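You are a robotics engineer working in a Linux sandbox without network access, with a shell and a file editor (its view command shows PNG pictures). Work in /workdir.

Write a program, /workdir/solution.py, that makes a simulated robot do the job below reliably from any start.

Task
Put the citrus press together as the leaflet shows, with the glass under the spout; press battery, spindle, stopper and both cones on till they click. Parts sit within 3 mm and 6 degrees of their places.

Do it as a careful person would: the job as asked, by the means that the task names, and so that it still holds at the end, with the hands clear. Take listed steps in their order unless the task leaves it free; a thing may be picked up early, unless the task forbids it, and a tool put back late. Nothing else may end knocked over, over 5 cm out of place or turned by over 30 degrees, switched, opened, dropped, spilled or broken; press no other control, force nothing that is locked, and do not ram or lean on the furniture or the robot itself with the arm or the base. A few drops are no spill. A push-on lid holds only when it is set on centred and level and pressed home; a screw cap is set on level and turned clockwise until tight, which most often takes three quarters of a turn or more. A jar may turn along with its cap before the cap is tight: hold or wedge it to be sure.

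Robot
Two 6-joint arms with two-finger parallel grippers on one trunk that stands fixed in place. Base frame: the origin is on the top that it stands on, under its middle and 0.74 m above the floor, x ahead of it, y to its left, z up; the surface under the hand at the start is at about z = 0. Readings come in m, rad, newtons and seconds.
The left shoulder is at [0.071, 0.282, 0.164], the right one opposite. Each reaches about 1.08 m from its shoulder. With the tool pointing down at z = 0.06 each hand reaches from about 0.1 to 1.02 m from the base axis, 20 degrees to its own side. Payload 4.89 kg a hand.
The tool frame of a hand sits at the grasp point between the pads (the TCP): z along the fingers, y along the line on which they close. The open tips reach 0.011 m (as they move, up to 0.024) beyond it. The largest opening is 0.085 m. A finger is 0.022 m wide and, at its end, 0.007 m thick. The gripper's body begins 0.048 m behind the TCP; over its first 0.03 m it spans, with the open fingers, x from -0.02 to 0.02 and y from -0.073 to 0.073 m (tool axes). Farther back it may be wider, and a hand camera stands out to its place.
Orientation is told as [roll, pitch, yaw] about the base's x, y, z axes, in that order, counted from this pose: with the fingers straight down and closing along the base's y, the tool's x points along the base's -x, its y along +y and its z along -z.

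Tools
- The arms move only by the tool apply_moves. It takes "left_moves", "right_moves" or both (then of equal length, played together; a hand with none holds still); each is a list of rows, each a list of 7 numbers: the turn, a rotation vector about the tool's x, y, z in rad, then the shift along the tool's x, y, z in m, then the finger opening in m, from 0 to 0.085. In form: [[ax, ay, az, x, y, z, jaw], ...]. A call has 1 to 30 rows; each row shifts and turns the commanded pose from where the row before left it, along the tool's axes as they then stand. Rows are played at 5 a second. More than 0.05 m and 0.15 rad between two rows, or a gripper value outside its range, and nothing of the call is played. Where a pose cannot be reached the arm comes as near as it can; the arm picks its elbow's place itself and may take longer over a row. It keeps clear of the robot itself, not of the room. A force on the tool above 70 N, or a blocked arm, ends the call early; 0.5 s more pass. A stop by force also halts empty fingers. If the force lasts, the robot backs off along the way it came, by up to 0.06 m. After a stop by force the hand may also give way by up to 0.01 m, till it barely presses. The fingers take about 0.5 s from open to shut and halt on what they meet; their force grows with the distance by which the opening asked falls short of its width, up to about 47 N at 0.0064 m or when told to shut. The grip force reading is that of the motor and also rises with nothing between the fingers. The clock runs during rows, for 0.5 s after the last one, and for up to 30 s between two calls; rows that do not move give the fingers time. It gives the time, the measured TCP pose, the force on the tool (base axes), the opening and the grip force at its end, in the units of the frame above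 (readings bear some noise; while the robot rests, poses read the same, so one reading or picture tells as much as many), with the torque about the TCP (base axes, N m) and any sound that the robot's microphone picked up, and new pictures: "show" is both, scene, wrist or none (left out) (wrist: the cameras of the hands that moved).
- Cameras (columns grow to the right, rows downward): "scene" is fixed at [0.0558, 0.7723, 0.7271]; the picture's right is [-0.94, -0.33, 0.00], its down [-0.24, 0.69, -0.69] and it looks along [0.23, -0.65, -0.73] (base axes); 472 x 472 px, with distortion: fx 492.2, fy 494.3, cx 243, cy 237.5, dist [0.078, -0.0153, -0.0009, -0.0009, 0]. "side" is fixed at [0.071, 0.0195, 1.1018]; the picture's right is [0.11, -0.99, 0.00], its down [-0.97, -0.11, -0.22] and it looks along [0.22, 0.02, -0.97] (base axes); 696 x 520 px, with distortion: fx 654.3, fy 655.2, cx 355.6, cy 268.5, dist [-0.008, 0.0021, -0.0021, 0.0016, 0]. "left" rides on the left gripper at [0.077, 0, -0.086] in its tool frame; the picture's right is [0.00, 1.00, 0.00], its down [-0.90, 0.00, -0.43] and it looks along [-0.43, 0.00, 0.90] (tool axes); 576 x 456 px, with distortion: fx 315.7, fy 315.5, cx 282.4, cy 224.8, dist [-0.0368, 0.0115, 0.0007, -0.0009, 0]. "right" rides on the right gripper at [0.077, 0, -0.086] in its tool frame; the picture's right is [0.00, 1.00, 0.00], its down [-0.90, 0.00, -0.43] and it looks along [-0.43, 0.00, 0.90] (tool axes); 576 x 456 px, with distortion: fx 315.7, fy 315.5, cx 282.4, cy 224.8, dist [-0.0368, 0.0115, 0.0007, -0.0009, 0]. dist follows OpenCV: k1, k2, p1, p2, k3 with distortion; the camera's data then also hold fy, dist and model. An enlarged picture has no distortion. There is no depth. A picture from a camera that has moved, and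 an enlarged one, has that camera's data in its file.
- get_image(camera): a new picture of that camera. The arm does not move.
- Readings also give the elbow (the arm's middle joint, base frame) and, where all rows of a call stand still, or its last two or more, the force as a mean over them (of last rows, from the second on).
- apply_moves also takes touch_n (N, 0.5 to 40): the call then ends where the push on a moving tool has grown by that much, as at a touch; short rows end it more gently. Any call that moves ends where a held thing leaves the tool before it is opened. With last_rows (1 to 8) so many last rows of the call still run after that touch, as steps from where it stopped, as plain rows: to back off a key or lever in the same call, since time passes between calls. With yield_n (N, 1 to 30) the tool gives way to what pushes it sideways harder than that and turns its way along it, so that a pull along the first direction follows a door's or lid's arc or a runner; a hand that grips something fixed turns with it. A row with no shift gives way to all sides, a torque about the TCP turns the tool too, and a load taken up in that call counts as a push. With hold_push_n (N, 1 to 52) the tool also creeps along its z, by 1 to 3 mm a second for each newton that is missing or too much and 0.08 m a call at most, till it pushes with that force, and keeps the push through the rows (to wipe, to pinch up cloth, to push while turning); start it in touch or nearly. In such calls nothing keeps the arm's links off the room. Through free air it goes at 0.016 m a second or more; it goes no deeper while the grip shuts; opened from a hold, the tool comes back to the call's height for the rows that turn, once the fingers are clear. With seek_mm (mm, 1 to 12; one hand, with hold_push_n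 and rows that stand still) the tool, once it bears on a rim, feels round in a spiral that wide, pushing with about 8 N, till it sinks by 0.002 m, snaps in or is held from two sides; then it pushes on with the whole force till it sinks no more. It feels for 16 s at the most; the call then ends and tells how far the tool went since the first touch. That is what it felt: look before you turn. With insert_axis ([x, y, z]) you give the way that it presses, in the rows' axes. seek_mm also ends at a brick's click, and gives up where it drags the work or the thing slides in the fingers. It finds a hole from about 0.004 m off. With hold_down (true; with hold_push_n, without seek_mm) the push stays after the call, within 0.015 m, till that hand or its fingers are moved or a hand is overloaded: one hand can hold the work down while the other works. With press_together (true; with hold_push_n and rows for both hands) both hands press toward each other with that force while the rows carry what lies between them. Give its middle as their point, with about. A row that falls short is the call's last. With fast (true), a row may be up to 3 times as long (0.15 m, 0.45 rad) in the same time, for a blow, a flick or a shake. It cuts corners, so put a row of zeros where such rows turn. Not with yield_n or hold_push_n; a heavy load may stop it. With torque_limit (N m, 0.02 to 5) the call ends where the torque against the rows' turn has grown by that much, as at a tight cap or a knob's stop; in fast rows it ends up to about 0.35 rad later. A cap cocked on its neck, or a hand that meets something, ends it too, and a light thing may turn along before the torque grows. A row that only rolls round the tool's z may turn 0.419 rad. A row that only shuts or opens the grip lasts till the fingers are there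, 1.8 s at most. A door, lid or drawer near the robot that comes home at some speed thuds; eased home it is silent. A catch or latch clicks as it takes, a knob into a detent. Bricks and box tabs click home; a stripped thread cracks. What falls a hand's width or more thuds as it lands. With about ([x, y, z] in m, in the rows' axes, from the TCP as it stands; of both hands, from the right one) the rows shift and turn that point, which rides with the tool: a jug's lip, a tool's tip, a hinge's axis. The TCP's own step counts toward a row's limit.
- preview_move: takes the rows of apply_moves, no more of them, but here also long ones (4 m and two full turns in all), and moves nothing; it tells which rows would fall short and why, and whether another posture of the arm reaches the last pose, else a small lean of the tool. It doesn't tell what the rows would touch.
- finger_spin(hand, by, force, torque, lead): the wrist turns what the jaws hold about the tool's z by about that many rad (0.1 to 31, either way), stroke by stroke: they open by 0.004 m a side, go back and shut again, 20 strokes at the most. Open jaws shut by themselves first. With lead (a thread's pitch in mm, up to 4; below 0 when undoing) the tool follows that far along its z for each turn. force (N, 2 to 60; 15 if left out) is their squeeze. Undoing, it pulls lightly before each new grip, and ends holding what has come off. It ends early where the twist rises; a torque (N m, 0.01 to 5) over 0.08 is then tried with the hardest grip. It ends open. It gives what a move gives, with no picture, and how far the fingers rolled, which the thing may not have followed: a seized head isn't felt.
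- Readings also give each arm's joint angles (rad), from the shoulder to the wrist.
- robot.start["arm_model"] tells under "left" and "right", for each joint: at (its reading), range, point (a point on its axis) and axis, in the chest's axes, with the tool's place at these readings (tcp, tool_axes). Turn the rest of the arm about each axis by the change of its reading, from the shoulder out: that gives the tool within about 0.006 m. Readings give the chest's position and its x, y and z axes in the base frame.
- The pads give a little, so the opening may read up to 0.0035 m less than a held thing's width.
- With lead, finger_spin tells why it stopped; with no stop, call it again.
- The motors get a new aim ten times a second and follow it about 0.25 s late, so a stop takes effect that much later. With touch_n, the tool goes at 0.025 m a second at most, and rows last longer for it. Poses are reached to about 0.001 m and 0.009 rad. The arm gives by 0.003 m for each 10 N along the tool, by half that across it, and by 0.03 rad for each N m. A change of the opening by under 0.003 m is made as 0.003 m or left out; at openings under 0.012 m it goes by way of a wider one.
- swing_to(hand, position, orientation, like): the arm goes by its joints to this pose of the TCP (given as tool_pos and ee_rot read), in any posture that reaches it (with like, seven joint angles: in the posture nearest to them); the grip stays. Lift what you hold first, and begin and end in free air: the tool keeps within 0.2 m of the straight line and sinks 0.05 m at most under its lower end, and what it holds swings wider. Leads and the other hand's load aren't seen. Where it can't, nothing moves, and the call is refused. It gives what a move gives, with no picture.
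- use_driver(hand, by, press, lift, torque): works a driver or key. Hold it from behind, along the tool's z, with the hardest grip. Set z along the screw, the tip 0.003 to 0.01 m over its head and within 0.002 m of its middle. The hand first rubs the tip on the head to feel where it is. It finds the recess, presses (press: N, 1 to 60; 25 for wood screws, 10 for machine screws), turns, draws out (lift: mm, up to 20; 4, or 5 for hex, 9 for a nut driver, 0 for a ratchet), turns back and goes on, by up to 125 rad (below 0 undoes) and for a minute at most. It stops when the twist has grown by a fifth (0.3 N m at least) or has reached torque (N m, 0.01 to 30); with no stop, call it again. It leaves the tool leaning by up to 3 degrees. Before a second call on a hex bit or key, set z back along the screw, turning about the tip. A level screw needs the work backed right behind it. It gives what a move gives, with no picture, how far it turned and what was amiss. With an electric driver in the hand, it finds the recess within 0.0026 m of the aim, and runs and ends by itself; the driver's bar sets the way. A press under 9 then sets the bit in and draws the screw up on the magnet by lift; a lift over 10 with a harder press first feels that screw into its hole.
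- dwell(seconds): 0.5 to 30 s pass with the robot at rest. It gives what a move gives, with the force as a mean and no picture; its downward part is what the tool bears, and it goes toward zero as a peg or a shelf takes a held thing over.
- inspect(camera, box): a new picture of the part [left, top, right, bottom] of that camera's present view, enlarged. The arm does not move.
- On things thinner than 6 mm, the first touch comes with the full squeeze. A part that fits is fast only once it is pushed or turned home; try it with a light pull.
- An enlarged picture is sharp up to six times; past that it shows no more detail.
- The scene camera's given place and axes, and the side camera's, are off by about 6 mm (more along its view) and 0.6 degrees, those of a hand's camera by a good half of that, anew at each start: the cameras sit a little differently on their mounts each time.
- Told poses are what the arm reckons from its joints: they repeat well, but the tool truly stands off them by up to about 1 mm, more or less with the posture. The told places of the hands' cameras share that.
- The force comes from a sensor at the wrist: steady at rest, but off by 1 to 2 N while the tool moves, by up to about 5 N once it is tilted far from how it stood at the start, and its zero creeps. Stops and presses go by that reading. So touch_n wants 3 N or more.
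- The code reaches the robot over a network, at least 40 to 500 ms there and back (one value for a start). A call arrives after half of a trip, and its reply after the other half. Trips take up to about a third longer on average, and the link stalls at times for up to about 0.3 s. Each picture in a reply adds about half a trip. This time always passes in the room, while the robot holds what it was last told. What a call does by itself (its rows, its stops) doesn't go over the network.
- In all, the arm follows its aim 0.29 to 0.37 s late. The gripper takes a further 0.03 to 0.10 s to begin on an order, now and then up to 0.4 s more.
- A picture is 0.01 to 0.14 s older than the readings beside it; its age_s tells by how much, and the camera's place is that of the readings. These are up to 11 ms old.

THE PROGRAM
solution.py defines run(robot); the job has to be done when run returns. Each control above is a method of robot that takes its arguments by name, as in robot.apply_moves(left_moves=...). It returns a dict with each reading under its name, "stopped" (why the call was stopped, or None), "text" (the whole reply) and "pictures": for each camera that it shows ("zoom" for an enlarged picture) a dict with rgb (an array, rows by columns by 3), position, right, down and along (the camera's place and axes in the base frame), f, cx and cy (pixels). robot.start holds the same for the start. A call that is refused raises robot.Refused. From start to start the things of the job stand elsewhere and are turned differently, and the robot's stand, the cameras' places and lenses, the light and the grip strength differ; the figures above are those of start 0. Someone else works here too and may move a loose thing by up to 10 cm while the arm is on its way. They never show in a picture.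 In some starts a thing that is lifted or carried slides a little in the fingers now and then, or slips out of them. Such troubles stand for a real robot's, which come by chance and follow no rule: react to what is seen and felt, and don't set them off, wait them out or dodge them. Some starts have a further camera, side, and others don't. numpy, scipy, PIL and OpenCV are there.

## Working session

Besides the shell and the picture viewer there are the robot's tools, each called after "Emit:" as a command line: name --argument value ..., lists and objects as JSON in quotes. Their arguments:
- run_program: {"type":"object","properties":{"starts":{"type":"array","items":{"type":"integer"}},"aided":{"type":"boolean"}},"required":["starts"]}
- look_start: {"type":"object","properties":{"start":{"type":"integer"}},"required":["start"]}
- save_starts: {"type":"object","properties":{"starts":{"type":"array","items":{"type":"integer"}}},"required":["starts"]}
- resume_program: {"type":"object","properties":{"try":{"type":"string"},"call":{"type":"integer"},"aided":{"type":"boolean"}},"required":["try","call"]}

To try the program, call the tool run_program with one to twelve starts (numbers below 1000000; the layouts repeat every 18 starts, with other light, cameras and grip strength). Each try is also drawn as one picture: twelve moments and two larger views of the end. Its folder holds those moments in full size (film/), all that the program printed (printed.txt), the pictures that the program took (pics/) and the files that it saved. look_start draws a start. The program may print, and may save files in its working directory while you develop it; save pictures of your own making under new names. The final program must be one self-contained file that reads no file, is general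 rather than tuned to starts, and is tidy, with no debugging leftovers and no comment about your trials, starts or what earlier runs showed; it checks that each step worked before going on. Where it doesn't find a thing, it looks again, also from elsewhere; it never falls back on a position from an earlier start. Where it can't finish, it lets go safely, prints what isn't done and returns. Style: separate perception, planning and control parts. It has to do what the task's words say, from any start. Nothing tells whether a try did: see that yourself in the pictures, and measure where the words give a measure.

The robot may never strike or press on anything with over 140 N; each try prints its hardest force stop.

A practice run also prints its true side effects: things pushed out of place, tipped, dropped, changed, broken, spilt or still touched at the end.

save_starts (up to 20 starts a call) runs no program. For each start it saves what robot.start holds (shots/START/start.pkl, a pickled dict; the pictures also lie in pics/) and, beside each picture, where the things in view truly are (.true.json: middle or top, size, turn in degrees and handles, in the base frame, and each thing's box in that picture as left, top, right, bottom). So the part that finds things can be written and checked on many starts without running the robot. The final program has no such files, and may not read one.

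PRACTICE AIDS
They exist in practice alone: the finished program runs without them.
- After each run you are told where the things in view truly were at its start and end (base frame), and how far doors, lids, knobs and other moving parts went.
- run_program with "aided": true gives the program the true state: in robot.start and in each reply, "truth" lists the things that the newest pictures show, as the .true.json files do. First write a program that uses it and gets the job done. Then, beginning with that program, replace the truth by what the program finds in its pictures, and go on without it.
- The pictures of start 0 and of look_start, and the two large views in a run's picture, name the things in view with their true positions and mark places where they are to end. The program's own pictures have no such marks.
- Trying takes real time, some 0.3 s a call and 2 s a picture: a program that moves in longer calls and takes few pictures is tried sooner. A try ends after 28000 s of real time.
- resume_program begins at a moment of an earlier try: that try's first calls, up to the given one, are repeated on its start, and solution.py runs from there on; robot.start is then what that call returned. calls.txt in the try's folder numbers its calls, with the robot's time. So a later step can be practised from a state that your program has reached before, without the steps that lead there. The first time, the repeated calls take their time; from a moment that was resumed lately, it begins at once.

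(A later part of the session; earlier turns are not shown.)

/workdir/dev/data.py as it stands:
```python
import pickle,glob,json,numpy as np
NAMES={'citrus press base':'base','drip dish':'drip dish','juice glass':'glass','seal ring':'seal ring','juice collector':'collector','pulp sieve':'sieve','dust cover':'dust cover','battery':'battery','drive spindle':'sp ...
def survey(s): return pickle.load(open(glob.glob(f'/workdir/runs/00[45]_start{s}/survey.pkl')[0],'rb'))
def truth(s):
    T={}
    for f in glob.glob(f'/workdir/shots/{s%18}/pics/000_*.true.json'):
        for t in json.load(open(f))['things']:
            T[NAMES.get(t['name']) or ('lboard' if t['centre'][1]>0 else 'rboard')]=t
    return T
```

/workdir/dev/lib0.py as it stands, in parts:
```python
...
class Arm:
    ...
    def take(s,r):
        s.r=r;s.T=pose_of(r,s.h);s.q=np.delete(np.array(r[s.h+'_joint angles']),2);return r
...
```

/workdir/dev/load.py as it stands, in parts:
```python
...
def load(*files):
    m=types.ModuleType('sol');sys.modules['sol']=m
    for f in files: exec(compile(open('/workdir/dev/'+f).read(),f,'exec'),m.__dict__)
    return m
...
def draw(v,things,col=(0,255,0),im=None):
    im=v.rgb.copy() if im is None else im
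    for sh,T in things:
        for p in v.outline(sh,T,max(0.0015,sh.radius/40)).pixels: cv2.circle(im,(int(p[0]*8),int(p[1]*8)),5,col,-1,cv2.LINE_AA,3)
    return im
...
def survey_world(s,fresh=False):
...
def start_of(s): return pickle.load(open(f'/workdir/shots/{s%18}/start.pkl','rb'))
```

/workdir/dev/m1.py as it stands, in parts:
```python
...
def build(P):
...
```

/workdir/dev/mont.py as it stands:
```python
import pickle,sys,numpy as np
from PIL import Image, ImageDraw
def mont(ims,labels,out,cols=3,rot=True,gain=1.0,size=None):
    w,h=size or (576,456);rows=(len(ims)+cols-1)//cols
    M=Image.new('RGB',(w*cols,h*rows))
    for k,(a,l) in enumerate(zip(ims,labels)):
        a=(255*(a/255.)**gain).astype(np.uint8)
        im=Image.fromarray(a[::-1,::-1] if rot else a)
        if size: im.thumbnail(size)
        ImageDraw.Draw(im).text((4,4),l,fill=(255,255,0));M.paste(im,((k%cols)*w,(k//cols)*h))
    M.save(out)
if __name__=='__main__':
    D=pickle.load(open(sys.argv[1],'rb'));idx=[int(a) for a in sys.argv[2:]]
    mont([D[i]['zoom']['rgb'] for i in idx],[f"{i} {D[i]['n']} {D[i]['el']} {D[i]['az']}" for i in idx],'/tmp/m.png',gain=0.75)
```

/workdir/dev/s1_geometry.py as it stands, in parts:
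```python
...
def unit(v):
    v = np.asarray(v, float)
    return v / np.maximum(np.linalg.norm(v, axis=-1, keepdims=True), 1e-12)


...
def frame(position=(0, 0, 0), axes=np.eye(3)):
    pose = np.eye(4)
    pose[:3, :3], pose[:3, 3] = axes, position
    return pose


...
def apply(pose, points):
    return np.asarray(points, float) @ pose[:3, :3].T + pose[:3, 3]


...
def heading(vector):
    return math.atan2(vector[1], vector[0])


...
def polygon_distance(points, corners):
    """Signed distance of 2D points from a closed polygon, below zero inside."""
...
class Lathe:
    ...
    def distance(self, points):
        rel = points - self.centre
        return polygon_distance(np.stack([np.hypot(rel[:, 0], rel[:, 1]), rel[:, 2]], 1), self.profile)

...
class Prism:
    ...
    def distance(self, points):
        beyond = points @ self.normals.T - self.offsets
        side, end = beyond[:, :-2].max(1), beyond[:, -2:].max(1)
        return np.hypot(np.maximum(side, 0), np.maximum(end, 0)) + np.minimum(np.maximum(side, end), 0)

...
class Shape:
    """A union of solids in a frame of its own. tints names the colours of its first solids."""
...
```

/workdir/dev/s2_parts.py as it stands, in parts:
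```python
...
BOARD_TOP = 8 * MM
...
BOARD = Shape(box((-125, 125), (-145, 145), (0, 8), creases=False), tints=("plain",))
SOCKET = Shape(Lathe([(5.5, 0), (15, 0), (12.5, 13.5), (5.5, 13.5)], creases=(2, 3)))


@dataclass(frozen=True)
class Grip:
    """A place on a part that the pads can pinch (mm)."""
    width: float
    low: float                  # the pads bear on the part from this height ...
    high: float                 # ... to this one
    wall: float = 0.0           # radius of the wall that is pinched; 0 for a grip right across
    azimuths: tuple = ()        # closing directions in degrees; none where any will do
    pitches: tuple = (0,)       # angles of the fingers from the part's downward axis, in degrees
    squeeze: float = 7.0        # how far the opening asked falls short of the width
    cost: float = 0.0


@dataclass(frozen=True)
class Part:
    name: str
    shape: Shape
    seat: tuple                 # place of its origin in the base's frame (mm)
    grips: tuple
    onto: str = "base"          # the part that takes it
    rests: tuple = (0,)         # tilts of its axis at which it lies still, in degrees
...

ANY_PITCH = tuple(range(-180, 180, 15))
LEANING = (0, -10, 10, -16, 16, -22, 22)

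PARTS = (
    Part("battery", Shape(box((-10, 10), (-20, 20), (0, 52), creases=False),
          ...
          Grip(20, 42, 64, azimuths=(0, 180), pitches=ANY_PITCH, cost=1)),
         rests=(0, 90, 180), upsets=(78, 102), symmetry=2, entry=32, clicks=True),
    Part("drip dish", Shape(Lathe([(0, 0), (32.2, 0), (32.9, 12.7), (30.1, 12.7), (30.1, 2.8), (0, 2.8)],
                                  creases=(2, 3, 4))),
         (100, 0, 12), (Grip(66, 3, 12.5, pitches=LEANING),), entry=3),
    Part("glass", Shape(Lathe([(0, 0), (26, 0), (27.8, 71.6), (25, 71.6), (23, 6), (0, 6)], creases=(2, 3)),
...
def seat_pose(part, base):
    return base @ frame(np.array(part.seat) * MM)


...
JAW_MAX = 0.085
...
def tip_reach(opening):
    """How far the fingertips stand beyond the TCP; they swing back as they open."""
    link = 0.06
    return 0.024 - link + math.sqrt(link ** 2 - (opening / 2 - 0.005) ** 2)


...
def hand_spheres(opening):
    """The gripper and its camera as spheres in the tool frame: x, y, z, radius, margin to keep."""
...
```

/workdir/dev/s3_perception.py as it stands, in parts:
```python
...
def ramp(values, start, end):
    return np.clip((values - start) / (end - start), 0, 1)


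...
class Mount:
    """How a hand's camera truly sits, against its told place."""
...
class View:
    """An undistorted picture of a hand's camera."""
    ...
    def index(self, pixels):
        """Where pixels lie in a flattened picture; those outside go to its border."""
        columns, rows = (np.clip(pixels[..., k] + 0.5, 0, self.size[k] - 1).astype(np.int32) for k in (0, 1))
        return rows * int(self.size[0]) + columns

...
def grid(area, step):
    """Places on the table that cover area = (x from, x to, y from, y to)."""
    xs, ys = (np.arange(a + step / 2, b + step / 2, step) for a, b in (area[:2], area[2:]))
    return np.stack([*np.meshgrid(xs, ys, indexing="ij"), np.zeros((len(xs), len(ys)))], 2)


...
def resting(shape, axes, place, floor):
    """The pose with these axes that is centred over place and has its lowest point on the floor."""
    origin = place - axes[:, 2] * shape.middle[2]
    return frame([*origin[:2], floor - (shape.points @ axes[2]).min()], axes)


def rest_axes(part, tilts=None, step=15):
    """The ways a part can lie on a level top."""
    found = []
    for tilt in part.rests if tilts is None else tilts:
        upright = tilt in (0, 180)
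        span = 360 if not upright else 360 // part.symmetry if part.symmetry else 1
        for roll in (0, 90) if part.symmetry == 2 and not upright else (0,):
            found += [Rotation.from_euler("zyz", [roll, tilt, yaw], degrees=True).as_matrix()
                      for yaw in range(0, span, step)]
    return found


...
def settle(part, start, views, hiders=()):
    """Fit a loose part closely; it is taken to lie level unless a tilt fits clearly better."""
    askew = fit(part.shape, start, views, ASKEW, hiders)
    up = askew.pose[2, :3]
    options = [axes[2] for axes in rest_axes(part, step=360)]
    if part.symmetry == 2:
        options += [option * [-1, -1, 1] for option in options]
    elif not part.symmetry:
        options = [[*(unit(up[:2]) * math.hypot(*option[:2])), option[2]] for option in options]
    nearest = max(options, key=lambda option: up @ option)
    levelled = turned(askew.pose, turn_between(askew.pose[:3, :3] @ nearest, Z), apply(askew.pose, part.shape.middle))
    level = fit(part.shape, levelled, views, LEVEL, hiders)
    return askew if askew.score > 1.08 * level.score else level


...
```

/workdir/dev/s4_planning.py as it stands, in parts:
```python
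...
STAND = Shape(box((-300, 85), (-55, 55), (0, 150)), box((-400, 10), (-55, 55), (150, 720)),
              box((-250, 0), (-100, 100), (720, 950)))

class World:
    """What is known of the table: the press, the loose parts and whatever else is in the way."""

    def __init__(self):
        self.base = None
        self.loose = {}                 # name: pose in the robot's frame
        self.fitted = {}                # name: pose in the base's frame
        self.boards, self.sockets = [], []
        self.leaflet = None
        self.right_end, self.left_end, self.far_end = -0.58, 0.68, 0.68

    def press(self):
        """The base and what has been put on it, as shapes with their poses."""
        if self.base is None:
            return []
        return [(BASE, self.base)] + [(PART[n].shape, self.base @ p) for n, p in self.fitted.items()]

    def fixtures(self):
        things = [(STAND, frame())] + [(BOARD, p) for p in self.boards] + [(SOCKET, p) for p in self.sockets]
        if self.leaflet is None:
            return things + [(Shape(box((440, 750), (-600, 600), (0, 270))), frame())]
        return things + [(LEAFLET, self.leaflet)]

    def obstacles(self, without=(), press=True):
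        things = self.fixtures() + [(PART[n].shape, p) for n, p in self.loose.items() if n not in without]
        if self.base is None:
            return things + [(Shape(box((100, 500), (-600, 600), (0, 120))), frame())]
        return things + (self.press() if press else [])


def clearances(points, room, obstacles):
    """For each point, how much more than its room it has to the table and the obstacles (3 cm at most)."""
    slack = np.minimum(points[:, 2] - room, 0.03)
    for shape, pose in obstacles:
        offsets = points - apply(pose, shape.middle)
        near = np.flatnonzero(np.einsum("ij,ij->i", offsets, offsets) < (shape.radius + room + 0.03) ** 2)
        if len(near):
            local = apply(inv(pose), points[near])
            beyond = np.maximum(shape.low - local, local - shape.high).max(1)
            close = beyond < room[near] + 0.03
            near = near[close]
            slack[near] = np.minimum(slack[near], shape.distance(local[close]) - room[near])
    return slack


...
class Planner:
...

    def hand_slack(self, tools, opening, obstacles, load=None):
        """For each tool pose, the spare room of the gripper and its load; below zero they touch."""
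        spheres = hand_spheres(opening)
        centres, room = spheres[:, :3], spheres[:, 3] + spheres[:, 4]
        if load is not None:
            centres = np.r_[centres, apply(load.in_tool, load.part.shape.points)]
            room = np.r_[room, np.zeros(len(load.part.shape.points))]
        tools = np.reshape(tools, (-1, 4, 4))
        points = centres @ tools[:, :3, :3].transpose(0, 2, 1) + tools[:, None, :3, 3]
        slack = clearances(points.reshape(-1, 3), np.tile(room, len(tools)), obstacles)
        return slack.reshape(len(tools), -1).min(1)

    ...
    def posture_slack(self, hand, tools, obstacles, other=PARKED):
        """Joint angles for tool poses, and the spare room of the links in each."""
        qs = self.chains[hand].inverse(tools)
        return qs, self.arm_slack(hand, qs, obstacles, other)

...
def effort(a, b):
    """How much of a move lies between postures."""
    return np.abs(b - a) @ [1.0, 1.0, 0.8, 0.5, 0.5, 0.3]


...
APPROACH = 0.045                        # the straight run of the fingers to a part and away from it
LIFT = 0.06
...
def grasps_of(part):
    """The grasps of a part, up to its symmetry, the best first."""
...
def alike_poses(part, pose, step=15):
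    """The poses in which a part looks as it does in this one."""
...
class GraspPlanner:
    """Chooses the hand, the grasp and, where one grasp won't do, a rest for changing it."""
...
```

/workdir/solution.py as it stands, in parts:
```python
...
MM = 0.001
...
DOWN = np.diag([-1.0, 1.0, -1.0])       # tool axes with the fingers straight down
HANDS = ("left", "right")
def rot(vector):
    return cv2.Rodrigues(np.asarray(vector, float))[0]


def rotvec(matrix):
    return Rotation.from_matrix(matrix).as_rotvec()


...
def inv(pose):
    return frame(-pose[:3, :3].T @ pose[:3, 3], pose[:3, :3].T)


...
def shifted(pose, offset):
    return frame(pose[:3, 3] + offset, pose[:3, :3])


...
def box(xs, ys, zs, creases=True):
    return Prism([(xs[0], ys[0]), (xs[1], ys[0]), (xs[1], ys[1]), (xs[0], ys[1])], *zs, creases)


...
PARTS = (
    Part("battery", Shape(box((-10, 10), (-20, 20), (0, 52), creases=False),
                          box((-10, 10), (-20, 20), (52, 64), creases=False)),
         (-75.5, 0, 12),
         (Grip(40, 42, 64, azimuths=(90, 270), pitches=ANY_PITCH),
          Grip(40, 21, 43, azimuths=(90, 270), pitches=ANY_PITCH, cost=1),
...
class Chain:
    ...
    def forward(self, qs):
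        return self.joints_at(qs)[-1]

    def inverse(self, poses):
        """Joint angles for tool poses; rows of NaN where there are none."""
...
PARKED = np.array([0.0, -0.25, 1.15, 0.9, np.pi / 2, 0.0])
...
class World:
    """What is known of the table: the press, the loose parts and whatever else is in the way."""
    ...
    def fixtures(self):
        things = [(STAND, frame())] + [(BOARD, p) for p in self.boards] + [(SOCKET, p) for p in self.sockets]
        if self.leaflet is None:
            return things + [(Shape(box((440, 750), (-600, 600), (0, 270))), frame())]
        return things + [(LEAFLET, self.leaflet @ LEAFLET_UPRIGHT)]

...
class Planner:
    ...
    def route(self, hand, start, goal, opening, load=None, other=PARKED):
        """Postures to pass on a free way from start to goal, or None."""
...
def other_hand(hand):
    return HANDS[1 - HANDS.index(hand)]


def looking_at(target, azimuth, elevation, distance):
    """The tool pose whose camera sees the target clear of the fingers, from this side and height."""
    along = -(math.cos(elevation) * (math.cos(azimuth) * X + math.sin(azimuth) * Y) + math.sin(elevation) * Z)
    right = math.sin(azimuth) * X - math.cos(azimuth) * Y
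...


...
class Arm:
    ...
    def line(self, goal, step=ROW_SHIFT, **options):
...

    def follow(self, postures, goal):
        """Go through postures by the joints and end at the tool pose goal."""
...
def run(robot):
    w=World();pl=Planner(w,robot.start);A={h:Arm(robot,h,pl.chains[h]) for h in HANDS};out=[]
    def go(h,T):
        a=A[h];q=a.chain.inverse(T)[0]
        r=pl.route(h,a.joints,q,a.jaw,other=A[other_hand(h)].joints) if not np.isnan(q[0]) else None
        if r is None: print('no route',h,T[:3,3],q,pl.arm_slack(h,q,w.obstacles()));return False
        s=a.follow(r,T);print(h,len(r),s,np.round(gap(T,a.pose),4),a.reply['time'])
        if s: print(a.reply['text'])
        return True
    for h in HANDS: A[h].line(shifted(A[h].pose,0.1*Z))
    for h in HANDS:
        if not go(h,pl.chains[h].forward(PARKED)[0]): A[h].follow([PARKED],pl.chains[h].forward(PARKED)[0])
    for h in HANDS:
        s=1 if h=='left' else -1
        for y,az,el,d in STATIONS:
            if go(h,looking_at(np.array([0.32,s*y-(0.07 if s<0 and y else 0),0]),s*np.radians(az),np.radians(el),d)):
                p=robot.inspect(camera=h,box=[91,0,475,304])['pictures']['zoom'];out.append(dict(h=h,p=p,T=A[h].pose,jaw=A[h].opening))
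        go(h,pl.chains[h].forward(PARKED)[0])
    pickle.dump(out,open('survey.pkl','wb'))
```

```bash
cd /workdir/dev; cat > t3.py <<'E'
from load import *
def diag(s,name,k=0):
    w=survey_world(s);pl=Planner(w,start_of(s));gp=GraspPlanner(pl)
    for p in PARTS:
        if p.name==name: break
        del w.loose[p.name];w.fitted[p.name]=frame(np.array(p.seat)*MM)
    pose=w.loose[name];print(s,name,pose[:3,3]*1000,'low',apply(pose,p.shape.points)[:,2].min()*1000,len(grasps_of(p)));ob=w.obstacles(without=[name])
    g=grasps_of(p)[k]
    for lab,ps in (('pick',alike_poses(p,pose)),('seat',alike_poses(p,seat_pose(p,w.base)))):
        t=ps@g.in_part
        print(lab,'hand',(pl.hand_slack(t,g.width,ob)*1000).round().astype(int))
        for h in HANDS: print('  ',h,(pl.posture_slack(h,t,ob)[1]*1000).round().astype(int))
diag(20,'small cone');diag(29,'large cone');diag(28,'drip dish');diag(18,'seal ring');diag(31,'small cone')
E
python3 t3.py
```

```text
20 small cone [ 260.54 -304.47    7.97] low 7.9746937878148145 4
pick hand [-1 -3 -4 -5 -5 -4 -2 -1  2  5  4  1 -1 -3 -4 -5 -5 -4 -2 -1  2  5  4  1]
   left [  -39   -39   -39   -39   -39   -39 -1000   -39   -39   -39   -39   -39   -39   -39   -39   -39   -39   -39   -39   -39   -39   -39   -39   -39]
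   right [  -11   -11   -11   -11   -11   -11   -11   -11   -11   -11 -1000   -11   -11   -11   -11   -11   -11   -11   -11   -11   -11   -11   -11   -11]
seat hand [6 6 6 6 6 6 6 6 6 6 6 6 6 6 6 6 6 6 6 6 6 6 6 6]
   left [   30    30    30    30    30    30    30    30    30    30    30    30    30    30    30    30    30    30    30    30    30 -1000    30    30]
   right [   30    30    30 -1000    30    30    30    30    30    30    30    30    30    30    30    30    30    30    30    30    30    30    30    30]
29 large cone [ 210.07 -264.43    6.15] low -1.5681633708930784 4
pick hand [-2 -2 -2 -1  0  2  2  2  0 -1 -2 -2 -2 -2 -2 -1  0  2  2  2  0 -1 -2 -2]
   left [  -36   -36   -36   -36   -36   -39   -44   -42   -36   -36   -36   -36   -36   -36 -1000   -36   -36   -36   -36   -36   -36   -36   -36   -36]
   right [-1000 -1000 -1000 -1000 -1000 -1000 -1000 -1000 -1000 -1000 -1000 -1000 -1000 -1000 -1000 -1000 -1000 -1000 -1000 -1000 -1000 -1000 -1000 -1000]
seat hand [4 4 4 4 4 4 4 4 4 4 4 4 4 4 4 4 4 4 4 4 4 4 4 4]
   left [   30    30    30    30 -1000    30    30    30    30    30    30    30    30    30    30    30    30    30    30    30    30    30    30    30]
   right [   30    30    30    30    30    30    30    30    30    30 -1000    30    30    30    30    30    30    30    30    30    30    30    30    30]
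28 drip dish [ 207.17 -436.66    6.02] low -0.8188732319440346 38
pick hand [-3 -4 -3 -2 -1  1  3  1 -1 -2 -3 -4 -3 -3 -1  0  2  4  3  4  2  0 -1 -3]
   left [  -81   -86   -90   -95   -98  -100  -100   -99   -97   -94   -89   -84   -78 -1000   -68   -65   -62   -61   -61   -62   -64   -67   -71   -76]
   right [-1000 -1000 -1000 -1000 -1000 -1000 -1000 -1000 -1000 -1000 -1000 -1000 -1000 -1000 -1000 -1000 -1000 -1000 -1000 -1000 -1000 -1000 -1000 -1000]
seat hand [-29 -31 -26 -22 -28 -25 -29 -25 -28 -22 -26 -31 -29 -24 -14  -1  -1  -1  -1  -1  -1  -1 -14 -24]
   left [   16    16    14    16    19    22    24    24    24    23    21    19    16    12     9     4     1    -3    -6    -1     4 -1000    12    15]
   right [   30    30 -1000    30    30    30    30    30    30    30    30    30    30    30    30    30    30    30    30    30    30    30    30    30]
18 seal ring [217.18 328.68   6.89] low 0.6768217987638756 31
pick hand [-5 -6 -5 -5 -3 -1  1 -1 -3 -5 -5 -6 -5 -4 -2 -2  0 -1  0 -1  0 -2 -2 -4]
   left [-1000 -1000 -1000 -1000 -1000 -1000 -1000 -1000 -1000 -1000 -1000 -1000 -1000 -1000 -1000 -1000 -1000 -1000 -1000 -1000 -1000 -1000 -1000 -1000]
   right [  -71   -70   -79   -88   -94   -94   -97   -96   -90   -80   -69   -59   -48   -39   -37   -39   -42   -46   -51   -56   -61   -65   -68 -1000]
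seat hand [-3 -3 -3 -3 -3 -3 -3 -3 -3 -3 -3 -3 -3 -3 -3 -3 -3 -3 -3 -3 -3 -3 -3 -3]
   left [   30    30    30    30    30    30    30    30    30    30    30    30    30    30    30    30 -1000    30    30    30    30    30    30    30]
   right [   30    30    30    30    30    30    30    30    30    30    30    30    30    30    30    30    30    30    30    30    30 -1000 -1000    30]
31 small cone [ 223.79 -304.34    8.83] low 8.831120665321585 4
pick hand [-5 -6 -5 -3 -1  2  5  4  1 -2 -4 -5 -5 -6 -5 -3 -1  2  5  4  1 -2 -4 -5]
   left [  -40   -40   -40   -40   -40   -40   -40   -40   -40   -40   -40   -40   -40   -40   -40   -40   -40   -40   -40   -40 -1000   -40   -40   -40]
   right [-1000 -1000 -1000 -1000 -1000 -1000 -1000 -1000 -1000 -1000 -1000 -1000 -1000 -1000 -1000 -1000 -1000 -1000 -1000 -1000 -1000 -1000 -1000 -1000]
seat hand [6 6 6 6 6 6 6 6 6 6 6 6 6 6 6 6 6 6 6 6 6 6 6 6]
   left [   30    30    30    30    30    30    30    30    30    30    30    30    30    30    30    30    30    30    30    30    30    30 -1000    30]
   right [   30    30    30    30 -1000    30    30    30    30    30    30    30    30    30    30    30    30    30    30    30    30    30    30    30]
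```

```bash
cd /workdir/dev; cat > build.sh <<'E'
#!/bin/bash
# build.sh [extra files]: concatenates the sections; with FINAL=1 strips the DEV lines
cd /workdir/dev
if [ -n "$FINAL" ]; then cat s[1-9]*_*.py | grep -v '# DEV$' > ../solution.py; else cat s[1-9]*_*.py "$@" > ../solution.py; fi
python3 -m py_compile ../solution.py && wc -l ../solution.py; rm -rf ../__pycache__
E
chmod +x build.sh; cat > ex3.py <<'E'

import pickle
def run(robot):
    np.set_printoptions(precision=3,suppress=True,linewidth=170)
    w=World();pl=Planner(w,robot.start);A={h:Arm(robot,h,pl.chains[h]) for h in HANDS};out=[];log=open('log.txt','w')
    def go(h,T):
        a=A[h];q=a.chain.inverse(T)[0]
        r=pl.route(h,a.joints,q,a.jaw,other=A[other_hand(h)].joints) if not np.isnan(q[0]) else None
        if r is None: print('no route',h,T[:3,3]);return False
        a.follow(r,T);return True
    for h in HANDS: A[h].line(shifted(A[h].pose,0.1*Z))
    for h in HANDS: go(h,pl.chains[h].forward(PARKED)[0])
    def prev(h,T):
        step=inv(A[h].aim)@T
        r=robot.preview_move(**{h+'_moves':[[*rotvec(step[:3,:3]).tolist(),*step[:3,3].tolist(),0.085]]})
        return r
    for tgt,az,el,d in (((0,0,.25),0,10,.42),((0,0,.3),-50,15,.45),((0,0,.5),-10,-5,.45)):
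        if go('right',looking_at(np.array(tgt),*np.radians([az,el]),d)): out.append(robot.get_image(camera='right')['pictures']['right'])
    pickle.dump(out,open('stand.pkl','wb'))
    go('right',frame((.33,-.36,.2),DOWN));c=pl.chains['right'];print(c.shoulder)
    first=True
    for tilt in (0,20,45):
        for yaw in (0,90,180,-90):
            res=[]
            for r in np.arange(.26,.09,-.02):
                T=frame((.06+r,-.42,.03),rot([0,np.radians(tilt),0])@DOWN@rot([0,0,np.radians(yaw*.99)]))
                p=prev('right',T);q,sl=pl.posture_slack('right',T,[])
                if first: print({k:v for k,v in p.items() if k!='pictures'});first=False
                print(tilt,yaw,round(r,2),int(sl[0]*1000),p['text'][:260].replace('\n',' '),file=log)
    go('right',c.forward(PARKED)[0]);go('left',frame((.35,-.1,.2),rot([0,0,-1])@DOWN))
    for xy in ((.26,-.3),(.21,-.26),(.2,-.44),(.15,-.25),(.13,-.3)):
        T=frame((*xy,.03),rot([0,0,-1])@DOWN);q,sl=pl.posture_slack('left',T,w.fixtures());print('L',xy,int(sl[0]*1000),prev('left',T)['text'][:260].replace('\n',' '),file=log)
    log.close()
E
./build.sh ex3.py
```

```text
1447 ../solution.py
```

Emit:
run_program --starts '[18]'

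```text
start 18: the program ran to its end; ended at 80 s after 124 calls; force stops 0; side effects: none; picture: runs/006_start18/film.png
truly, at the start (base frame, m): citrus press base middle [0.329, 0.014, 0.053], turned -7.0 degrees; drip dish middle [0.242, -0.261, 0.015], turned 147.0 degrees; juice glass middle [0.441, -0.306, 0.044], turned -12.0 degrees; seal ring middle [0.215, 0.329, 0.011], turned 4.0 degrees; juice collector middle [0.385, 0.251, 0.025], turned 179.0 degrees; pulp sieve middle [0.361, 0.415, 0.022], turned -14.0 degrees; dust cover middle [0.393, -0.17, 0.039], turned -87.0 degrees; battery middle [0.243, -0.358, 0.018], turned 102.0 degrees; drive spindle middle [0.403, 0.171, 0.016], turned 16.0 degrees; spout stopper middle [0.231, 0.206, 0.02], turned -63.0 degrees; small cone middle [0.214, -0.151, 0.027], turned 98.0 degrees; large cone middle [0.352, -0.334, 0.032], turned -99.0 degrees; citrus press leaflet middle [0.609, 0.02, 0.133], turned -93.0 degrees; citrus press parts board middle [0.345, 0.307, 0.011], turned -91.0 degrees; citrus press parts board middle [0.336, -0.259, 0.004], turned -87.0 degrees
truly, at the end (base frame, m): citrus press base middle [0.329, 0.014, 0.053], turned -7.0 degrees; drip dish middle [0.242, -0.261, 0.015], turned 147.0 degrees; juice glass middle [0.441, -0.306, 0.044], turned -12.0 degrees; seal ring middle [0.215, 0.329, 0.011], turned 4.0 degrees; juice collector middle [0.385, 0.251, 0.025], turned 179.0 degrees; pulp sieve middle [0.361, 0.415, 0.022], turned -14.0 degrees; dust cover middle [0.393, -0.17, 0.039], turned -87.0 degrees; battery middle [0.243, -0.358, 0.018], turned 102.0 degrees; drive spindle middle [0.403, 0.171, 0.016], turned 16.0 degrees; spout stopper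 middle [0.231, 0.206, 0.02], turned -63.0 degrees; small cone middle [0.214, -0.151, 0.027], turned 98.0 degrees; large cone middle [0.352, -0.334, 0.032], turned -99.0 degrees; citrus press parts board middle [0.336, -0.259, 0.004], turned -87.0 degrees; citrus press leaflet middle [0.609, 0.02, 0.133], turned -93.0 degrees
no route right [ 0.347 -0.061  0.525]
[ 0.06  -0.42   0.164]
{'stopped': None, 'text': 'every row is in reach', 'every row is in reach': ''}
```

```bash
cd /workdir/runs/006_start18; awk '{k=$1" "$2; if ($0 ~ /every row is in reach/) ok[k]=ok[k]" "$3"("$4")"; else if (!(k in seen)) {seen[k]=1; print}} END {for (k in ok) print k, "OK:", ok[k]}' log.txt | cut -c1-300 | sort; cd ../../dev; python3 - <<'E'
from load import *
from mont import mont
P=pickle.load(open('../runs/006_start18/stand.pkl','rb'));ims=[]
for p in P:
    v=View(p,Mount(),frame((0,0,5)),0.085);ims.append(draw(v,[(STAND,frame())]))
mont(ims,['']*3,'/tmp/m.png',cols=2)
E
```

```text
0 -90 0.24 -7 right hand would fall short: row 1 (row 1: the arm would meet the robot's body; short by 0.008 m and 0.07 rad; no clear posture reaches the last pose from here; it does with the tool turned by [0.0, -0.262, 0.0] rad about the base axes)
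0 -90 OK:  0.26(7)
0 0 0.24 -7 right hand would fall short: row 1 (row 1: the arm would meet the robot's body; short by 0.009 m and 0.0 rad; no clear posture reaches the last pose from here; it does with the tool turned by [-0.192, 0.192, 0.0] rad about the base axes)
0 0 OK:  0.26(7)
0 180 0.24 -7 right hand would fall short: row 1 (row 1: the arm would meet the robot's body; short by 0.008 m and 0.14 rad; no clear posture reaches the last pose from here; it does with the tool turned by [0.262, 0.0, 0.0] rad about the base axes)
0 180 OK:  0.26(7)
0 90 0.24 -7 right hand would fall short: row 1 (row 1: the arm would meet the robot's body; short by 0.008 m and 0.07 rad; no clear posture reaches the last pose from here; it does with the tool turned by [0.0, 0.262, 0.0] rad about the base axes)
0 90 OK:  0.26(7)
20 -90 0.14 -3 right hand would fall short: row 1 (row 1: the arm would meet the robot's body; short by 0.093 m and 0.663 rad; no clear posture reaches the last pose from here)
20 -90 OK:  0.26(8) 0.24(12) 0.22(16) 0.2(22) 0.18(26) 0.16(13)
20 0 0.14 -27 right hand would fall short: row 1 (row 1: the arm would meet the robot's body; short by 0.021 m and 0.035 rad; no clear posture reaches the last pose from here; it does with the tool turned by [-0.175, 0.192, 0.07] rad about the base axes)
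20 0 OK:  0.26(8) 0.24(12) 0.22(16) 0.2(22) 0.18(9) 0.16(-9)
20 180 0.14 1 right hand would fall short: row 1 (row 1: the arm would meet the robot's body; short by 0.008 m and 0.105 rad; no clear posture reaches the last pose from here; it does with the tool turned by [-0.175, 0.175, 0.07] rad about the base axes)
20 180 OK:  0.26(8) 0.24(12) 0.22(16) 0.2(22) 0.18(26) 0.16(13)
20 90 0.14 -10 right hand would fall short: row 1 (row 1: the arm would meet the robot's body; short by 0.045 m and 0.332 rad; no clear posture reaches the last pose from here)
20 90 OK:  0.26(8) 0.24(12) 0.22(16) 0.2(22) 0.18(26) 0.16(13)
45 -90 0.14 5 right hand would fall short: row 1 (row 1: the arm would meet the robot's body; short by 0.012 m and 0.087 rad; no clear posture reaches the last pose from here; it does with the tool turned by [-0.122, 0.192, 0.122] rad about the base axes)
45 -90 OK:  0.26(-10) 0.24(-8) 0.22(-6) 0.2(-4) 0.18(-1) 0.16(2)
45 0 0.1 -10 right hand would fall short: row 1 (row 1: the arm would meet the robot's body; short by 0.008 m and 0.017 rad; another posture of the arm reaches the last pose)
45 0 OK:  0.26(-10) 0.24(-8) 0.22(-6) 0.2(-4) 0.18(-1) 0.16(2) 0.14(5) 0.12(7)
45 180 OK:  0.26(-10) 0.24(-8) 0.22(-6) 0.2(-4) 0.18(-1) 0.16(2) 0.14(5) 0.12(10) 0.1(-6)
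45 90 0.14 5 right hand would fall short: row 1 (row 1: the arm would meet the robot's body; short by 0.01 m and 0.07 rad; no clear posture reaches the last pose from here; it does with the tool turned by [0.0, 0.262, 0.0] rad about the base axes)
45 90 OK:  0.26(-10) 0.24(-8) 0.22(-6) 0.2(-4) 0.18(-1) 0.16(2)
L (0.13, -0.3) -68 left hand would fall short: row 1 (row 1: the arm would meet the other arm; short by 0.124 m and 0.0 rad; no clear posture reaches the last pose from here)
L (0.15, -0.25) -49 left hand would fall short: row 1 (row 1: the arm would meet the other arm; short by 0.074 m and 0.0 rad; no clear posture reaches the last pose from here)
L (0.2, -0.44) -58 left hand would fall short: row 1 (row 1: the arm would meet the robot's body; short by 0.043 m and 0.0 rad; no clear posture reaches the last pose from here)
L (0.21, OK:  -0.26)(-13)
L (0.26, OK:  -0.3)(-38)
```

View /tmp/m.png

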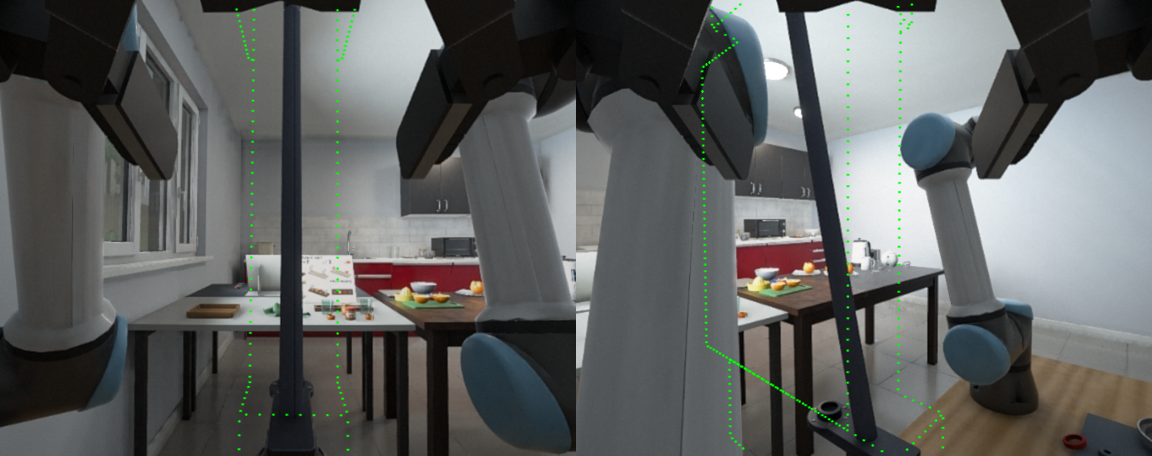

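```bash
cd /workdir/dev; python3 - <<'E'
from load import *
P=pickle.load(open('../runs/006_start18/stand.pkl','rb'));v=View(P[1],Mount(),frame(),0.085)
for u in ((288,15),(354,440),(246,0),(325,45)):
    r=v.pose[:3,:3]@np.r_[(np.array(u)-v.centre)/v.focal,1];e=v.pose[:3,3];print(e-r*e[1]/r[1])
# side camera view of the post foot
st=start_of(0);v=View(st['pictures']['side'],Mount(),frame(),0.085)
for u,z in (((365,445),0),((333,475),0),((397,475),0),((370,426),0.12),((350,430),.12),((388,430),.12)):
    r=v.pose[:3,:3]@np.r_[(np.array(u)-v.centre)/v.focal,1];e=v.pose[:3,3];print(z,np.round(e+r*(z-e[2])/r[2],3)*1000)
E
```

```text
[-0.01  0.    0.1 ]
[-0.16  0.    0.75]
[0.06 0.   0.11]
[-0.09  0.    0.11]
0 [32. -0.  0.]
0 [-20.  46.   0.]
0 [ -9. -56.   0.]
0.12 [ 64.  -2. 120.]
0.12 [ 55.  26. 120.]
0.12 [ 61. -29. 120.]
```

```bash
cd /workdir/dev; python3 - <<'E'
s=open('s4_planning.py').read()
a=s.index('STAND =');b=s.index('class World')
s=s[:a]+'''STAND = Shape(box((-115, 70), (-55, 55), (0, 130)), box((-75, 5), (-18, 18), (130, 300)),
              box((-120, -35), (-18, 18), (300, 480)), box((-175, -75), (-18, 18), (480, 720)),
              box((-270, -50), (-100, 100), (720, 950)))


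'''+s[b:]
a=s.index('def clearances');b=s.index('@dataclass\nclass Load')
s=s[:a]+'''def clearances(points, room, obstacles, most=0.03):
    """For each point, how much more than its room it has to the table and the obstacles, up to most."""
    slack = np.minimum(points[:, 2] - room, most)
    low, high = points.min(0) - room.max() - most, points.max(0) + room.max() + most
    for shape, pose in obstacles:
        middle = apply(pose, shape.middle)
        if np.linalg.norm(middle - np.clip(middle, low, high)) < shape.radius:
            local = apply(inv(pose), points)
            near = np.flatnonzero(np.maximum(shape.low - local, local - shape.high).max(1) < room + most)
            if len(near):
                slack[near] = np.minimum(slack[near], shape.distance(local[near]) - room[near])
    return slack


'''+s[b:]
s=s.replace('''    def hand_slack(self, tools, opening, obstacles, load=None):''','''    def hand_slack(self, tools, opening, obstacles, load=None, most=0.03):''').replace('''np.tile(room, len(tools)), obstacles)''','''np.tile(room, len(tools)), obstacles, most)''')
s=s.replace('''    def obstacles(self, without''','''    def grounded(self, part, pose):
        """A measured pose, moved up or down a little so that the part touches what it lies on."""
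        points = apply(pose, part.shape.points)
        heights = points[:, 2].copy()
        for board in self.boards:
            heights -= BOARD_TOP * (polygon_distance(apply(inv(board), points)[:, :2], BOARD.solids[0].plan) < -MM)
        return shifted(pose, -np.clip(heights.min(), -3 * MM, 3 * MM) * Z)

    def obstacles(self, without''')
a=s.index('@dataclass\nclass Grasp:')
s=s[:a]+'''@dataclass(frozen=True, eq=False)
class Grasps:
    """Grasps of a part from one direction that differ in how far the fingers reach."""
    grip: Grip
    tools: np.ndarray                   # the tool's poses in the part's frame
    costs: np.ndarray

    @property
    def lean(self):
        """0 for fingers straight down the part's axis, 1 for fingers across it."""
        return 1 + self.tools[0, 2, 2]


@dataclass
class Transfer:
    """A way for one hand to take a part and bring it to its seat, or to a rest on the table."""
    cost: float
    hand: str
    grip: Grip
    opening: float
    pick: np.ndarray                    # tool poses
    place: np.ndarray
    rest: np.ndarray = None             # the part's pose there, unless it goes to its seat


@cache
def grasps_of(part):
    """The grasps of a part, up to its symmetry."""
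    found = []
    for grip in part.grips:
        centre, half = (grip.low + grip.high) / 2, (grip.high - grip.low) / 2
        line = np.outer(np.linspace(-half, half, 40), Z)
        spheres = hand_spheres((grip.width + 4.5) * MM)
        for azimuth, side, pitch in product(grip.azimuths or (0,), (1, -1) if grip.wall else (0,), grip.pitches):
            y = rot(math.radians(azimuth) * Z) @ X
            z = rot(math.radians(pitch) * y) @ -Z
            deepest, options = half * abs(z[2]) + 8 * math.hypot(z[0], z[1]), []
            for depth in np.arange(deepest, -8, -1.0 - half / 20):
                contact = 2 * half * np.mean((line @ z < depth) & (np.abs(line @ np.cross(y, z)) < 11))
                tcp = (centre * Z + side * grip.wall * y + depth * z) * MM - tip_reach(grip.width * MM) * z
                tool = frame(tcp, np.stack([np.cross(y, z), y, z], 1))
                room = part.shape.distance(apply(tool, spheres[:, :3])) - spheres[:, 3] - spheres[:, 4]
                if contact > min(half, 7) and room.min() > 0:
                    firmness = min(contact / min(2 * half, 16), 1)
                    options.append((tool, grip.cost + 4 * (1 - firmness) + 0.02 * (deepest - depth)))
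            if options:
                found.append(Grasps(grip, *map(np.array, zip(*options))))
    return sorted(found, key=lambda grasps: grasps.costs.min() + 3 * grasps.lean)


def alike_poses(part, pose, step=15):
    """The poses in which a part looks as it does in this one."""
    if part.turns_over and pose[2, 2] < 0:
        pose = pose @ frame(part.height * Z, DOWN)
    if not part.symmetry:
        pose = pose @ frame(axes=rot(heading(pose[2, :3]) * Z))
    return pose @ np.array([frame(axes=rot(math.radians(angle) * Z))
                            for angle in range(0, 360, 360 // part.symmetry if part.symmetry else step)])


def way_in(part, base):
    """Offsets from its seat at which a part stops on its way in: high above, hovering, just clear."""
    outward = base[:3, :3] @ unit([*part.seat[:2], 0])
    clear = (part.entry + 2) * MM
    high = max(clear + 0.045, 0.165 - part.seat[2] * MM if not outward.any() else 0.07)
    return high * Z + 0.025 * outward, (clear + 0.008) * Z + 0.004 * outward, clear * Z


def backed(tools, distance):
    return tools @ frame(-distance * Z)


def raised(tools, offset):
    return frame(offset) @ tools


class GraspPlanner:
    """Chooses the hand, the grasp and, where one grasp won't do, a rest for changing it."""

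    def __init__(self, planner, part):
        self.planner, self.world, self.part = planner, planner.world, part
        self.obstacles = self.world.obstacles(without=[part.name])
        self.seatings = {}

    def rate(self, hand, tools, stops):
        """The cost of working at tool poses (depths, turns); infinite where something is in the way.

        stops: the poses passed, each as a shift, a distance back along the fingers and an opening.
        """
        costs = np.where(tools[..., 2, 2] < -0.3, 1.5 * (1 + tools[..., 2, 2]) + 6 * tools[..., 2, 1] ** 2, np.inf)
        for shift, back, _ in stops[:1] + stops[-2:]:
            live = np.flatnonzero(np.isfinite(costs[0]))
            if len(live):
                passed = raised(backed(tools[len(tools) // 2, live], back), shift)
                qs, slack = self.planner.posture_slack(hand, passed, self.obstacles)
                strain = 0.3 * ramp(slack, 0.025, 0) + 0.04 * effort(PARKED, qs)
                costs[:, live] += np.where(slack < 0, np.inf, strain)
        room = np.full(costs.shape, 2 * MM)
        for shift, back, opening in stops:
            live = np.isfinite(costs) & (room >= 0)
            if live.any():
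                passed = raised(backed(tools[live], back), shift)
                slack = self.planner.hand_slack(passed, opening, self.obstacles, most=2 * MM)
                room[live] = np.minimum(room[live], slack)
        return np.where(room < 0, np.inf, costs + 1.5 * ramp(room, 2 * MM, 0))

    def picks(self, hand, pose, grasps):
        """For each of the grasps: the cost of taking the part with it, the tool's pose, the opening."""
        tools, width = alike_poses(self.part, pose) @ grasps.tools[:, None], grasps.grip.width * MM
        best, rows = np.full(tools.shape[:2], np.inf), np.arange(len(tools))
        openings = np.zeros(tools.shape[:2])
        for play, extra in ((15 * MM, 0), (9 * MM, 0.7), (5 * MM, 2)):
            opening = min(width + play + (2 * MM if grasps.grip.wall else 0), JAW_MAX)
            if best.min() > extra + 1.5:
                costs = extra + self.rate(hand, tools, [
                    (0 * Z, 0, width), (0 * Z, 0, opening), (0 * Z, 0.015, opening), (0.02 * Z, 0, width),
                    (0 * Z, APPROACH, opening), (LIFT * Z, 0, width)])
                openings[costs < best], best = opening, np.minimum(best, costs)
        turns = best.argmin(1)
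        return grasps.costs + best[rows, turns], tools[rows, turns], openings[rows, turns]

    def places(self, hand, poses, grasps, offsets):
        """For each of the grasps: the cost of leaving the part in one of the poses, and the tool's pose."""
        tools, width, release = poses @ grasps.tools[:, None], grasps.grip.width * MM, grasps.grip.release
        costs = self.rate(hand, tools, [(0 * Z, 0, release), (-0.7 * MM * Z, 0, width), (0 * Z, 0.02, release),
                                        *[(offset, 0, width) for offset in offsets[::-1]], (0 * Z, APPROACH, release)])
        return costs.min(1), tools[np.arange(len(tools)), costs.argmin(1)]

    def seating(self, hand, grasps):
        if (hand, grasps) not in self.seatings:
            seats = alike_poses(self.part, seat_pose(self.part, self.world.base))
            costs, tools = self.places(hand, seats, grasps, way_in(self.part, self.world.base))
            self.seatings[hand, grasps] = costs + (4 if self.part.clicks else 2) * grasps.lean, tools
        return self.seatings[hand, grasps]

    def to_seat(self, pose, hands=HANDS, limit=np.inf):
        """The best transfer straight to the part's seat that costs less than limit, or None."""
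        best = None
        for grasps, hand in product(grasps_of(self.part), hands):
            if grasps.costs.min() + 2 * grasps.lean < limit and grasps.lean < 0.7:
                place_costs, places = self.seating(hand, grasps)
                if (grasps.costs + place_costs).min() < limit:
                    costs, picks, openings = self.picks(hand, pose, grasps)
                    k = (costs + place_costs).argmin()
                    if costs[k] + place_costs[k] < limit:
                        limit = costs[k] + place_costs[k]
                        best = Transfer(limit, hand, grasps.grip, openings[k], picks[k], places[k])
        return best

    def free_spots(self, near, count=3):
        """Level places with room all round, on a board or on the table."""
        places = grid((0.24, 0.46, -0.48, 0.48), 0.02).reshape(-1, 3)
        room, radius = np.full(len(places), 0.11), self.part.shape.radius
        for shape, pose in self.obstacles:
            if shape is BOARD:
                edge = polygon_distance(apply(inv(pose), places)[:, :2], shape.solids[0].plan)
                places[edge < 0, 2] = BOARD_TOP
                room[np.abs(edge) < radius + 0.008] = 0
            else:
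                outline = cv2.convexHull(np.float32(apply(pose, shape.points)[:, :2]))[:, 0]
                room = np.minimum(room, polygon_distance(places[:, :2], outline))
        merit = room - 0.08 * np.linalg.norm(places - near, axis=1) - 0.15 * np.abs(places[:, 0] - 0.34)
        spots = []
        for k in np.argsort(-merit):
            apart = all(np.linalg.norm(places[k] - spot) > 0.07 for spot in spots)
            if len(spots) < count and room[k] > radius + 0.012 and apart:
                spots.append(places[k])
        return spots

    def to_rest(self, takes, rest, limit):
        """The best transfer to a rest that costs less than limit, given the ways to take the part."""
        best = None
        for hand, grasps, costs, picks, openings in takes:
            if costs.min() < limit:
                place_costs, places = self.places(hand, alike_poses(self.part, rest), grasps, [LIFT * Z])
                k = (costs + place_costs).argmin()
                if costs[k] + place_costs[k] < limit:
                    limit = costs[k] + place_costs[k]
                    best = Transfer(limit, hand, grasps.grip, openings[k], picks[k], places[k],
                                    places[k] @ inv(grasps.tools[k]))
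        return best

    def by_a_rest(self, pose, hands, further):
        """The best transfer to a rest from which the part can go on, by further rests at most, or None."""
        takes = [(hand, grasps, *self.picks(hand, pose, grasps)) for grasps in grasps_of(self.part) for hand in hands]
        takes = sorted((take for take in takes if np.isfinite(take[2].min())), key=lambda take: take[2].min())
        best, limit = None, np.inf
        for spot in self.free_spots(pose[:3, 3]) if takes else ():
            for axes in rest_axes(self.part, self.part.stopovers, 45):
                rest = resting(self.part.shape, axes, spot, spot[2])
                onward = self.to_seat(rest, limit=limit - takes[0][2].min())
                leave = self.to_rest(takes, rest, limit - onward.cost if onward else np.inf) if onward or further else None
                if leave and not onward and not best:
                    onward = self.by_a_rest(rest, HANDS, further - 1)
                if leave and onward:
                    best, limit = leave, leave.cost + onward.cost
                    best.cost = limit
            if best:
                return best
        return None

    def plan(self, pose, hands=HANDS):
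        """The next transfer for the part as it lies now, or None."""
        level = self.world.grounded(self.part, pose)
        transfer = self.to_seat(level, hands) or self.by_a_rest(level, hands, 0) or self.by_a_rest(level, hands, 1)
        if transfer:
            transfer.pick = shifted(transfer.pick, pose[:3, 3] - level[:3, 3])
        return transfer
'''
open('s4_planning.py','w').write(s)
s=open('s2_parts.py').read()
s=s.replace('''    cost: float = 0.0


@dataclass(frozen=True)
class Part''','''    cost: float = 0.0

    @property
    def release(self):
        """The opening (m) that lets go of it."""
        return max(self.width + 8, 13) * MM


@dataclass(frozen=True)
class Part''')
s=s.replace('''pitches: tuple = (0,)       #''','''pitches: tuple = LEANING    #''').replace(', pitches=LEANING','')
s=s.replace('''ANY_PITCH = tuple(range(-180, 180, 15))
LEANING = (0, -10, 10, -16, 16, -22, 22)

''','').replace('''@dataclass(frozen=True)
class Grip''','''ANY_PITCH = tuple(range(-180, 180, 10))
LEANING = tuple(range(-48, 49, 8))


@dataclass(frozen=True)
class Grip''').replace('creases=(2, 3)))\n\n\nANY','creases=(2, 3)))\n\nANY')
s=s.replace('upsets=(78, 102), symmetry','upsets=(78, 102), stopovers=(0, 90), symmetry')
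open('s2_parts.py','w').write(s)
s=open('s3_perception.py').read()
s=s.replace('''def rest_axes(part, tilts=None, step=15):
    """The ways a part can lie on a level top."""
    found = []
    for tilt in part.rests if tilts is None else tilts:''','''def rest_axes(part, tilts, step):
    """The ways a part can lie on a level top with its axis at these tilts, every step degrees round."""
    found = []
    for tilt in tilts:''').replace('rest_axes(part, step=360)','rest_axes(part, part.rests + part.stopovers + (180,), 360)')
s=s.replace('''for roll in (0, 90) if part.symmetry == 2 and not upright else (0,):
            found += [Rotation.from_euler("zyz", [roll, tilt, yaw], degrees=True).as_matrix()
                      for yaw in range(0, span, step)]''','''found += [Rotation.from_euler("yz", [tilt, yaw], degrees=True).as_matrix() for yaw in range(0, span, step)]''')
open('s3_perception.py','w').write(s)
E
cat > t2.py <<'E'
from load import *
for s in map(int,sys.argv[1:]):
    w=survey_world(s);T=truth(s);pl=Planner(w,start_of(s));print(s,end=' ')
    for p in PARTS:
        t0=time.time();pose=w.loose[p.name]
        if np.abs(apply(pose,p.shape.middle)-T[p.name]['centre']).max()>0.005: print('WRONG',end=' ')
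        o=''
        for k in range(4):
            t=GraspPlanner(pl,p).plan(pose)
            o+='NONE' if t is None else '%s%.1f %d/%d%s'%(t.hand[0],t.cost,np.degrees(np.arccos(min(1,-t.pick[2,2]))),np.degrees(np.arccos(min(1,-t.place[2,2]))),'' if t.opening-t.grip.width*MM>0.012 else 'n')
            if t is None or t.rest is None: break
            pose=t.rest;o+='>'
        if t is None or t.cost>2 or k: print(p.name[:3],o,'(%.0fs)'%(time.time()-t0) if time.time()-t0>4 else '',end='|')
        del w.loose[p.name];w.fitted[p.name]=frame(np.array(p.seat)*MM)
    print(flush=True)
E
export OMP_NUM_THREADS=1 OPENBLAS_NUM_THREADS=1; timeout 570 python3 t2.py 18 19 20 21 22 23 24 25 26 > /tmp/a.txt 2>&1 & timeout 570 python3 t2.py 27 28 29 30 31 32 33 34 35 > /tmp/b.txt 2>&1; wait; cat /tmp/a.txt /tmp/b.txt
```

```text
18 bat l6.7 9/10>l5.1 30/59>r1.3 19/19 (17s)|dri r2.9 8/8 |spi l8.2 29/70 (7s)|sea NONE |
19 bat NONE |dri r2.9 0/0 |spi r9.3 29/70 (7s)|sea l2.0 0/0 |
20 bat r4.5 19/70 |dri l3.3 8/8 |spi l7.4 6/5>l6.5 25/70 (17s)|sea l2.5 23/0 |
21 bat l5.8 20/20>r4.4 29/59 (8s)|dri l3.4 7/7 |spi r5.2 26/70 (6s)|sea r2.6 0/0 |
22 bat l6.1 20/20>r4.7 29/59 (7s)|dri l3.8 8/8 |spi l6.6 25/70 (6s)|sea NONE |
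23 bat r3.9 39/50 |dri l3.7 8/7 |spi l6.6 36/70 (5s)|sea r2.0 0/0 |
24 dri l4.9 4/15 |spi l5.2 26/70 (6s)|sea l5.4 9/15>r2.0 0/0 |
25 bat r3.9 39/50>r0.7 10/10 (5s)|dri l3.2 8/7 |spi l4.8 25/70 (6s)|sea l2.0 0/0 |
26 bat r3.7 50/40 |dri r2.8 0/0 |spi r5.6 26/70 (6s)|sea r3.5 8/8 |
27 bat r2.8 30/59>r0.7 10/10 (6s)|dri l7.0 9/24>r3.3 8/7 |spi r5.5 25/70 (6s)|sea r2.4 0/0 |sto l12.5 20/70>r6.8 19/70 (8s)|
28 bat r4.0 30/59 |dri l5.1 20/32>r3.2 8/8 |spi l4.4 36/59 (6s)|sea r2.2 0/0 |
29 dri l3.4 8/7 |spi l5.2 25/70 (6s)|sea r2.3 0/0 |
30 bat r5.6 0/0>r4.0 19/70>r0.8 10/10 (19s)|dri r2.9 8/8 |spi r8.5 2/14>l6.5 26/70 (16s)|sea r7.0 3/24>l3.2 8/7 |
31 bat r4.3 39/50 |dri r3.2 8/8 |spi l7.3 3/4>r6.5 26/70 (16s)|sea NONE |sto NONE |
32 bat l6.9 0/0>l5.6 59/29 (8s)|dri l3.8 8/7 |spi r6.4 26/70n (6s)|sea r2.2 0/0 |sma l2.3 1/15 |
33 bat r3.6 39/50 |dri l3.8 7/7 |spi NONE (13s)|sea l3.4 16/7 |
34 bat r4.9 20/70>r0.6 10/10 (6s)|dri l3.4 8/7 |spi r6.0 26/70 (6s)|sea r2.8 0/0 |
35 bat r6.7 0/0>r4.7 29/59 (8s)|dri r4.3 15/15 |spi l5.0 26/70 (6s)|sea r2.2 0/0 |
```

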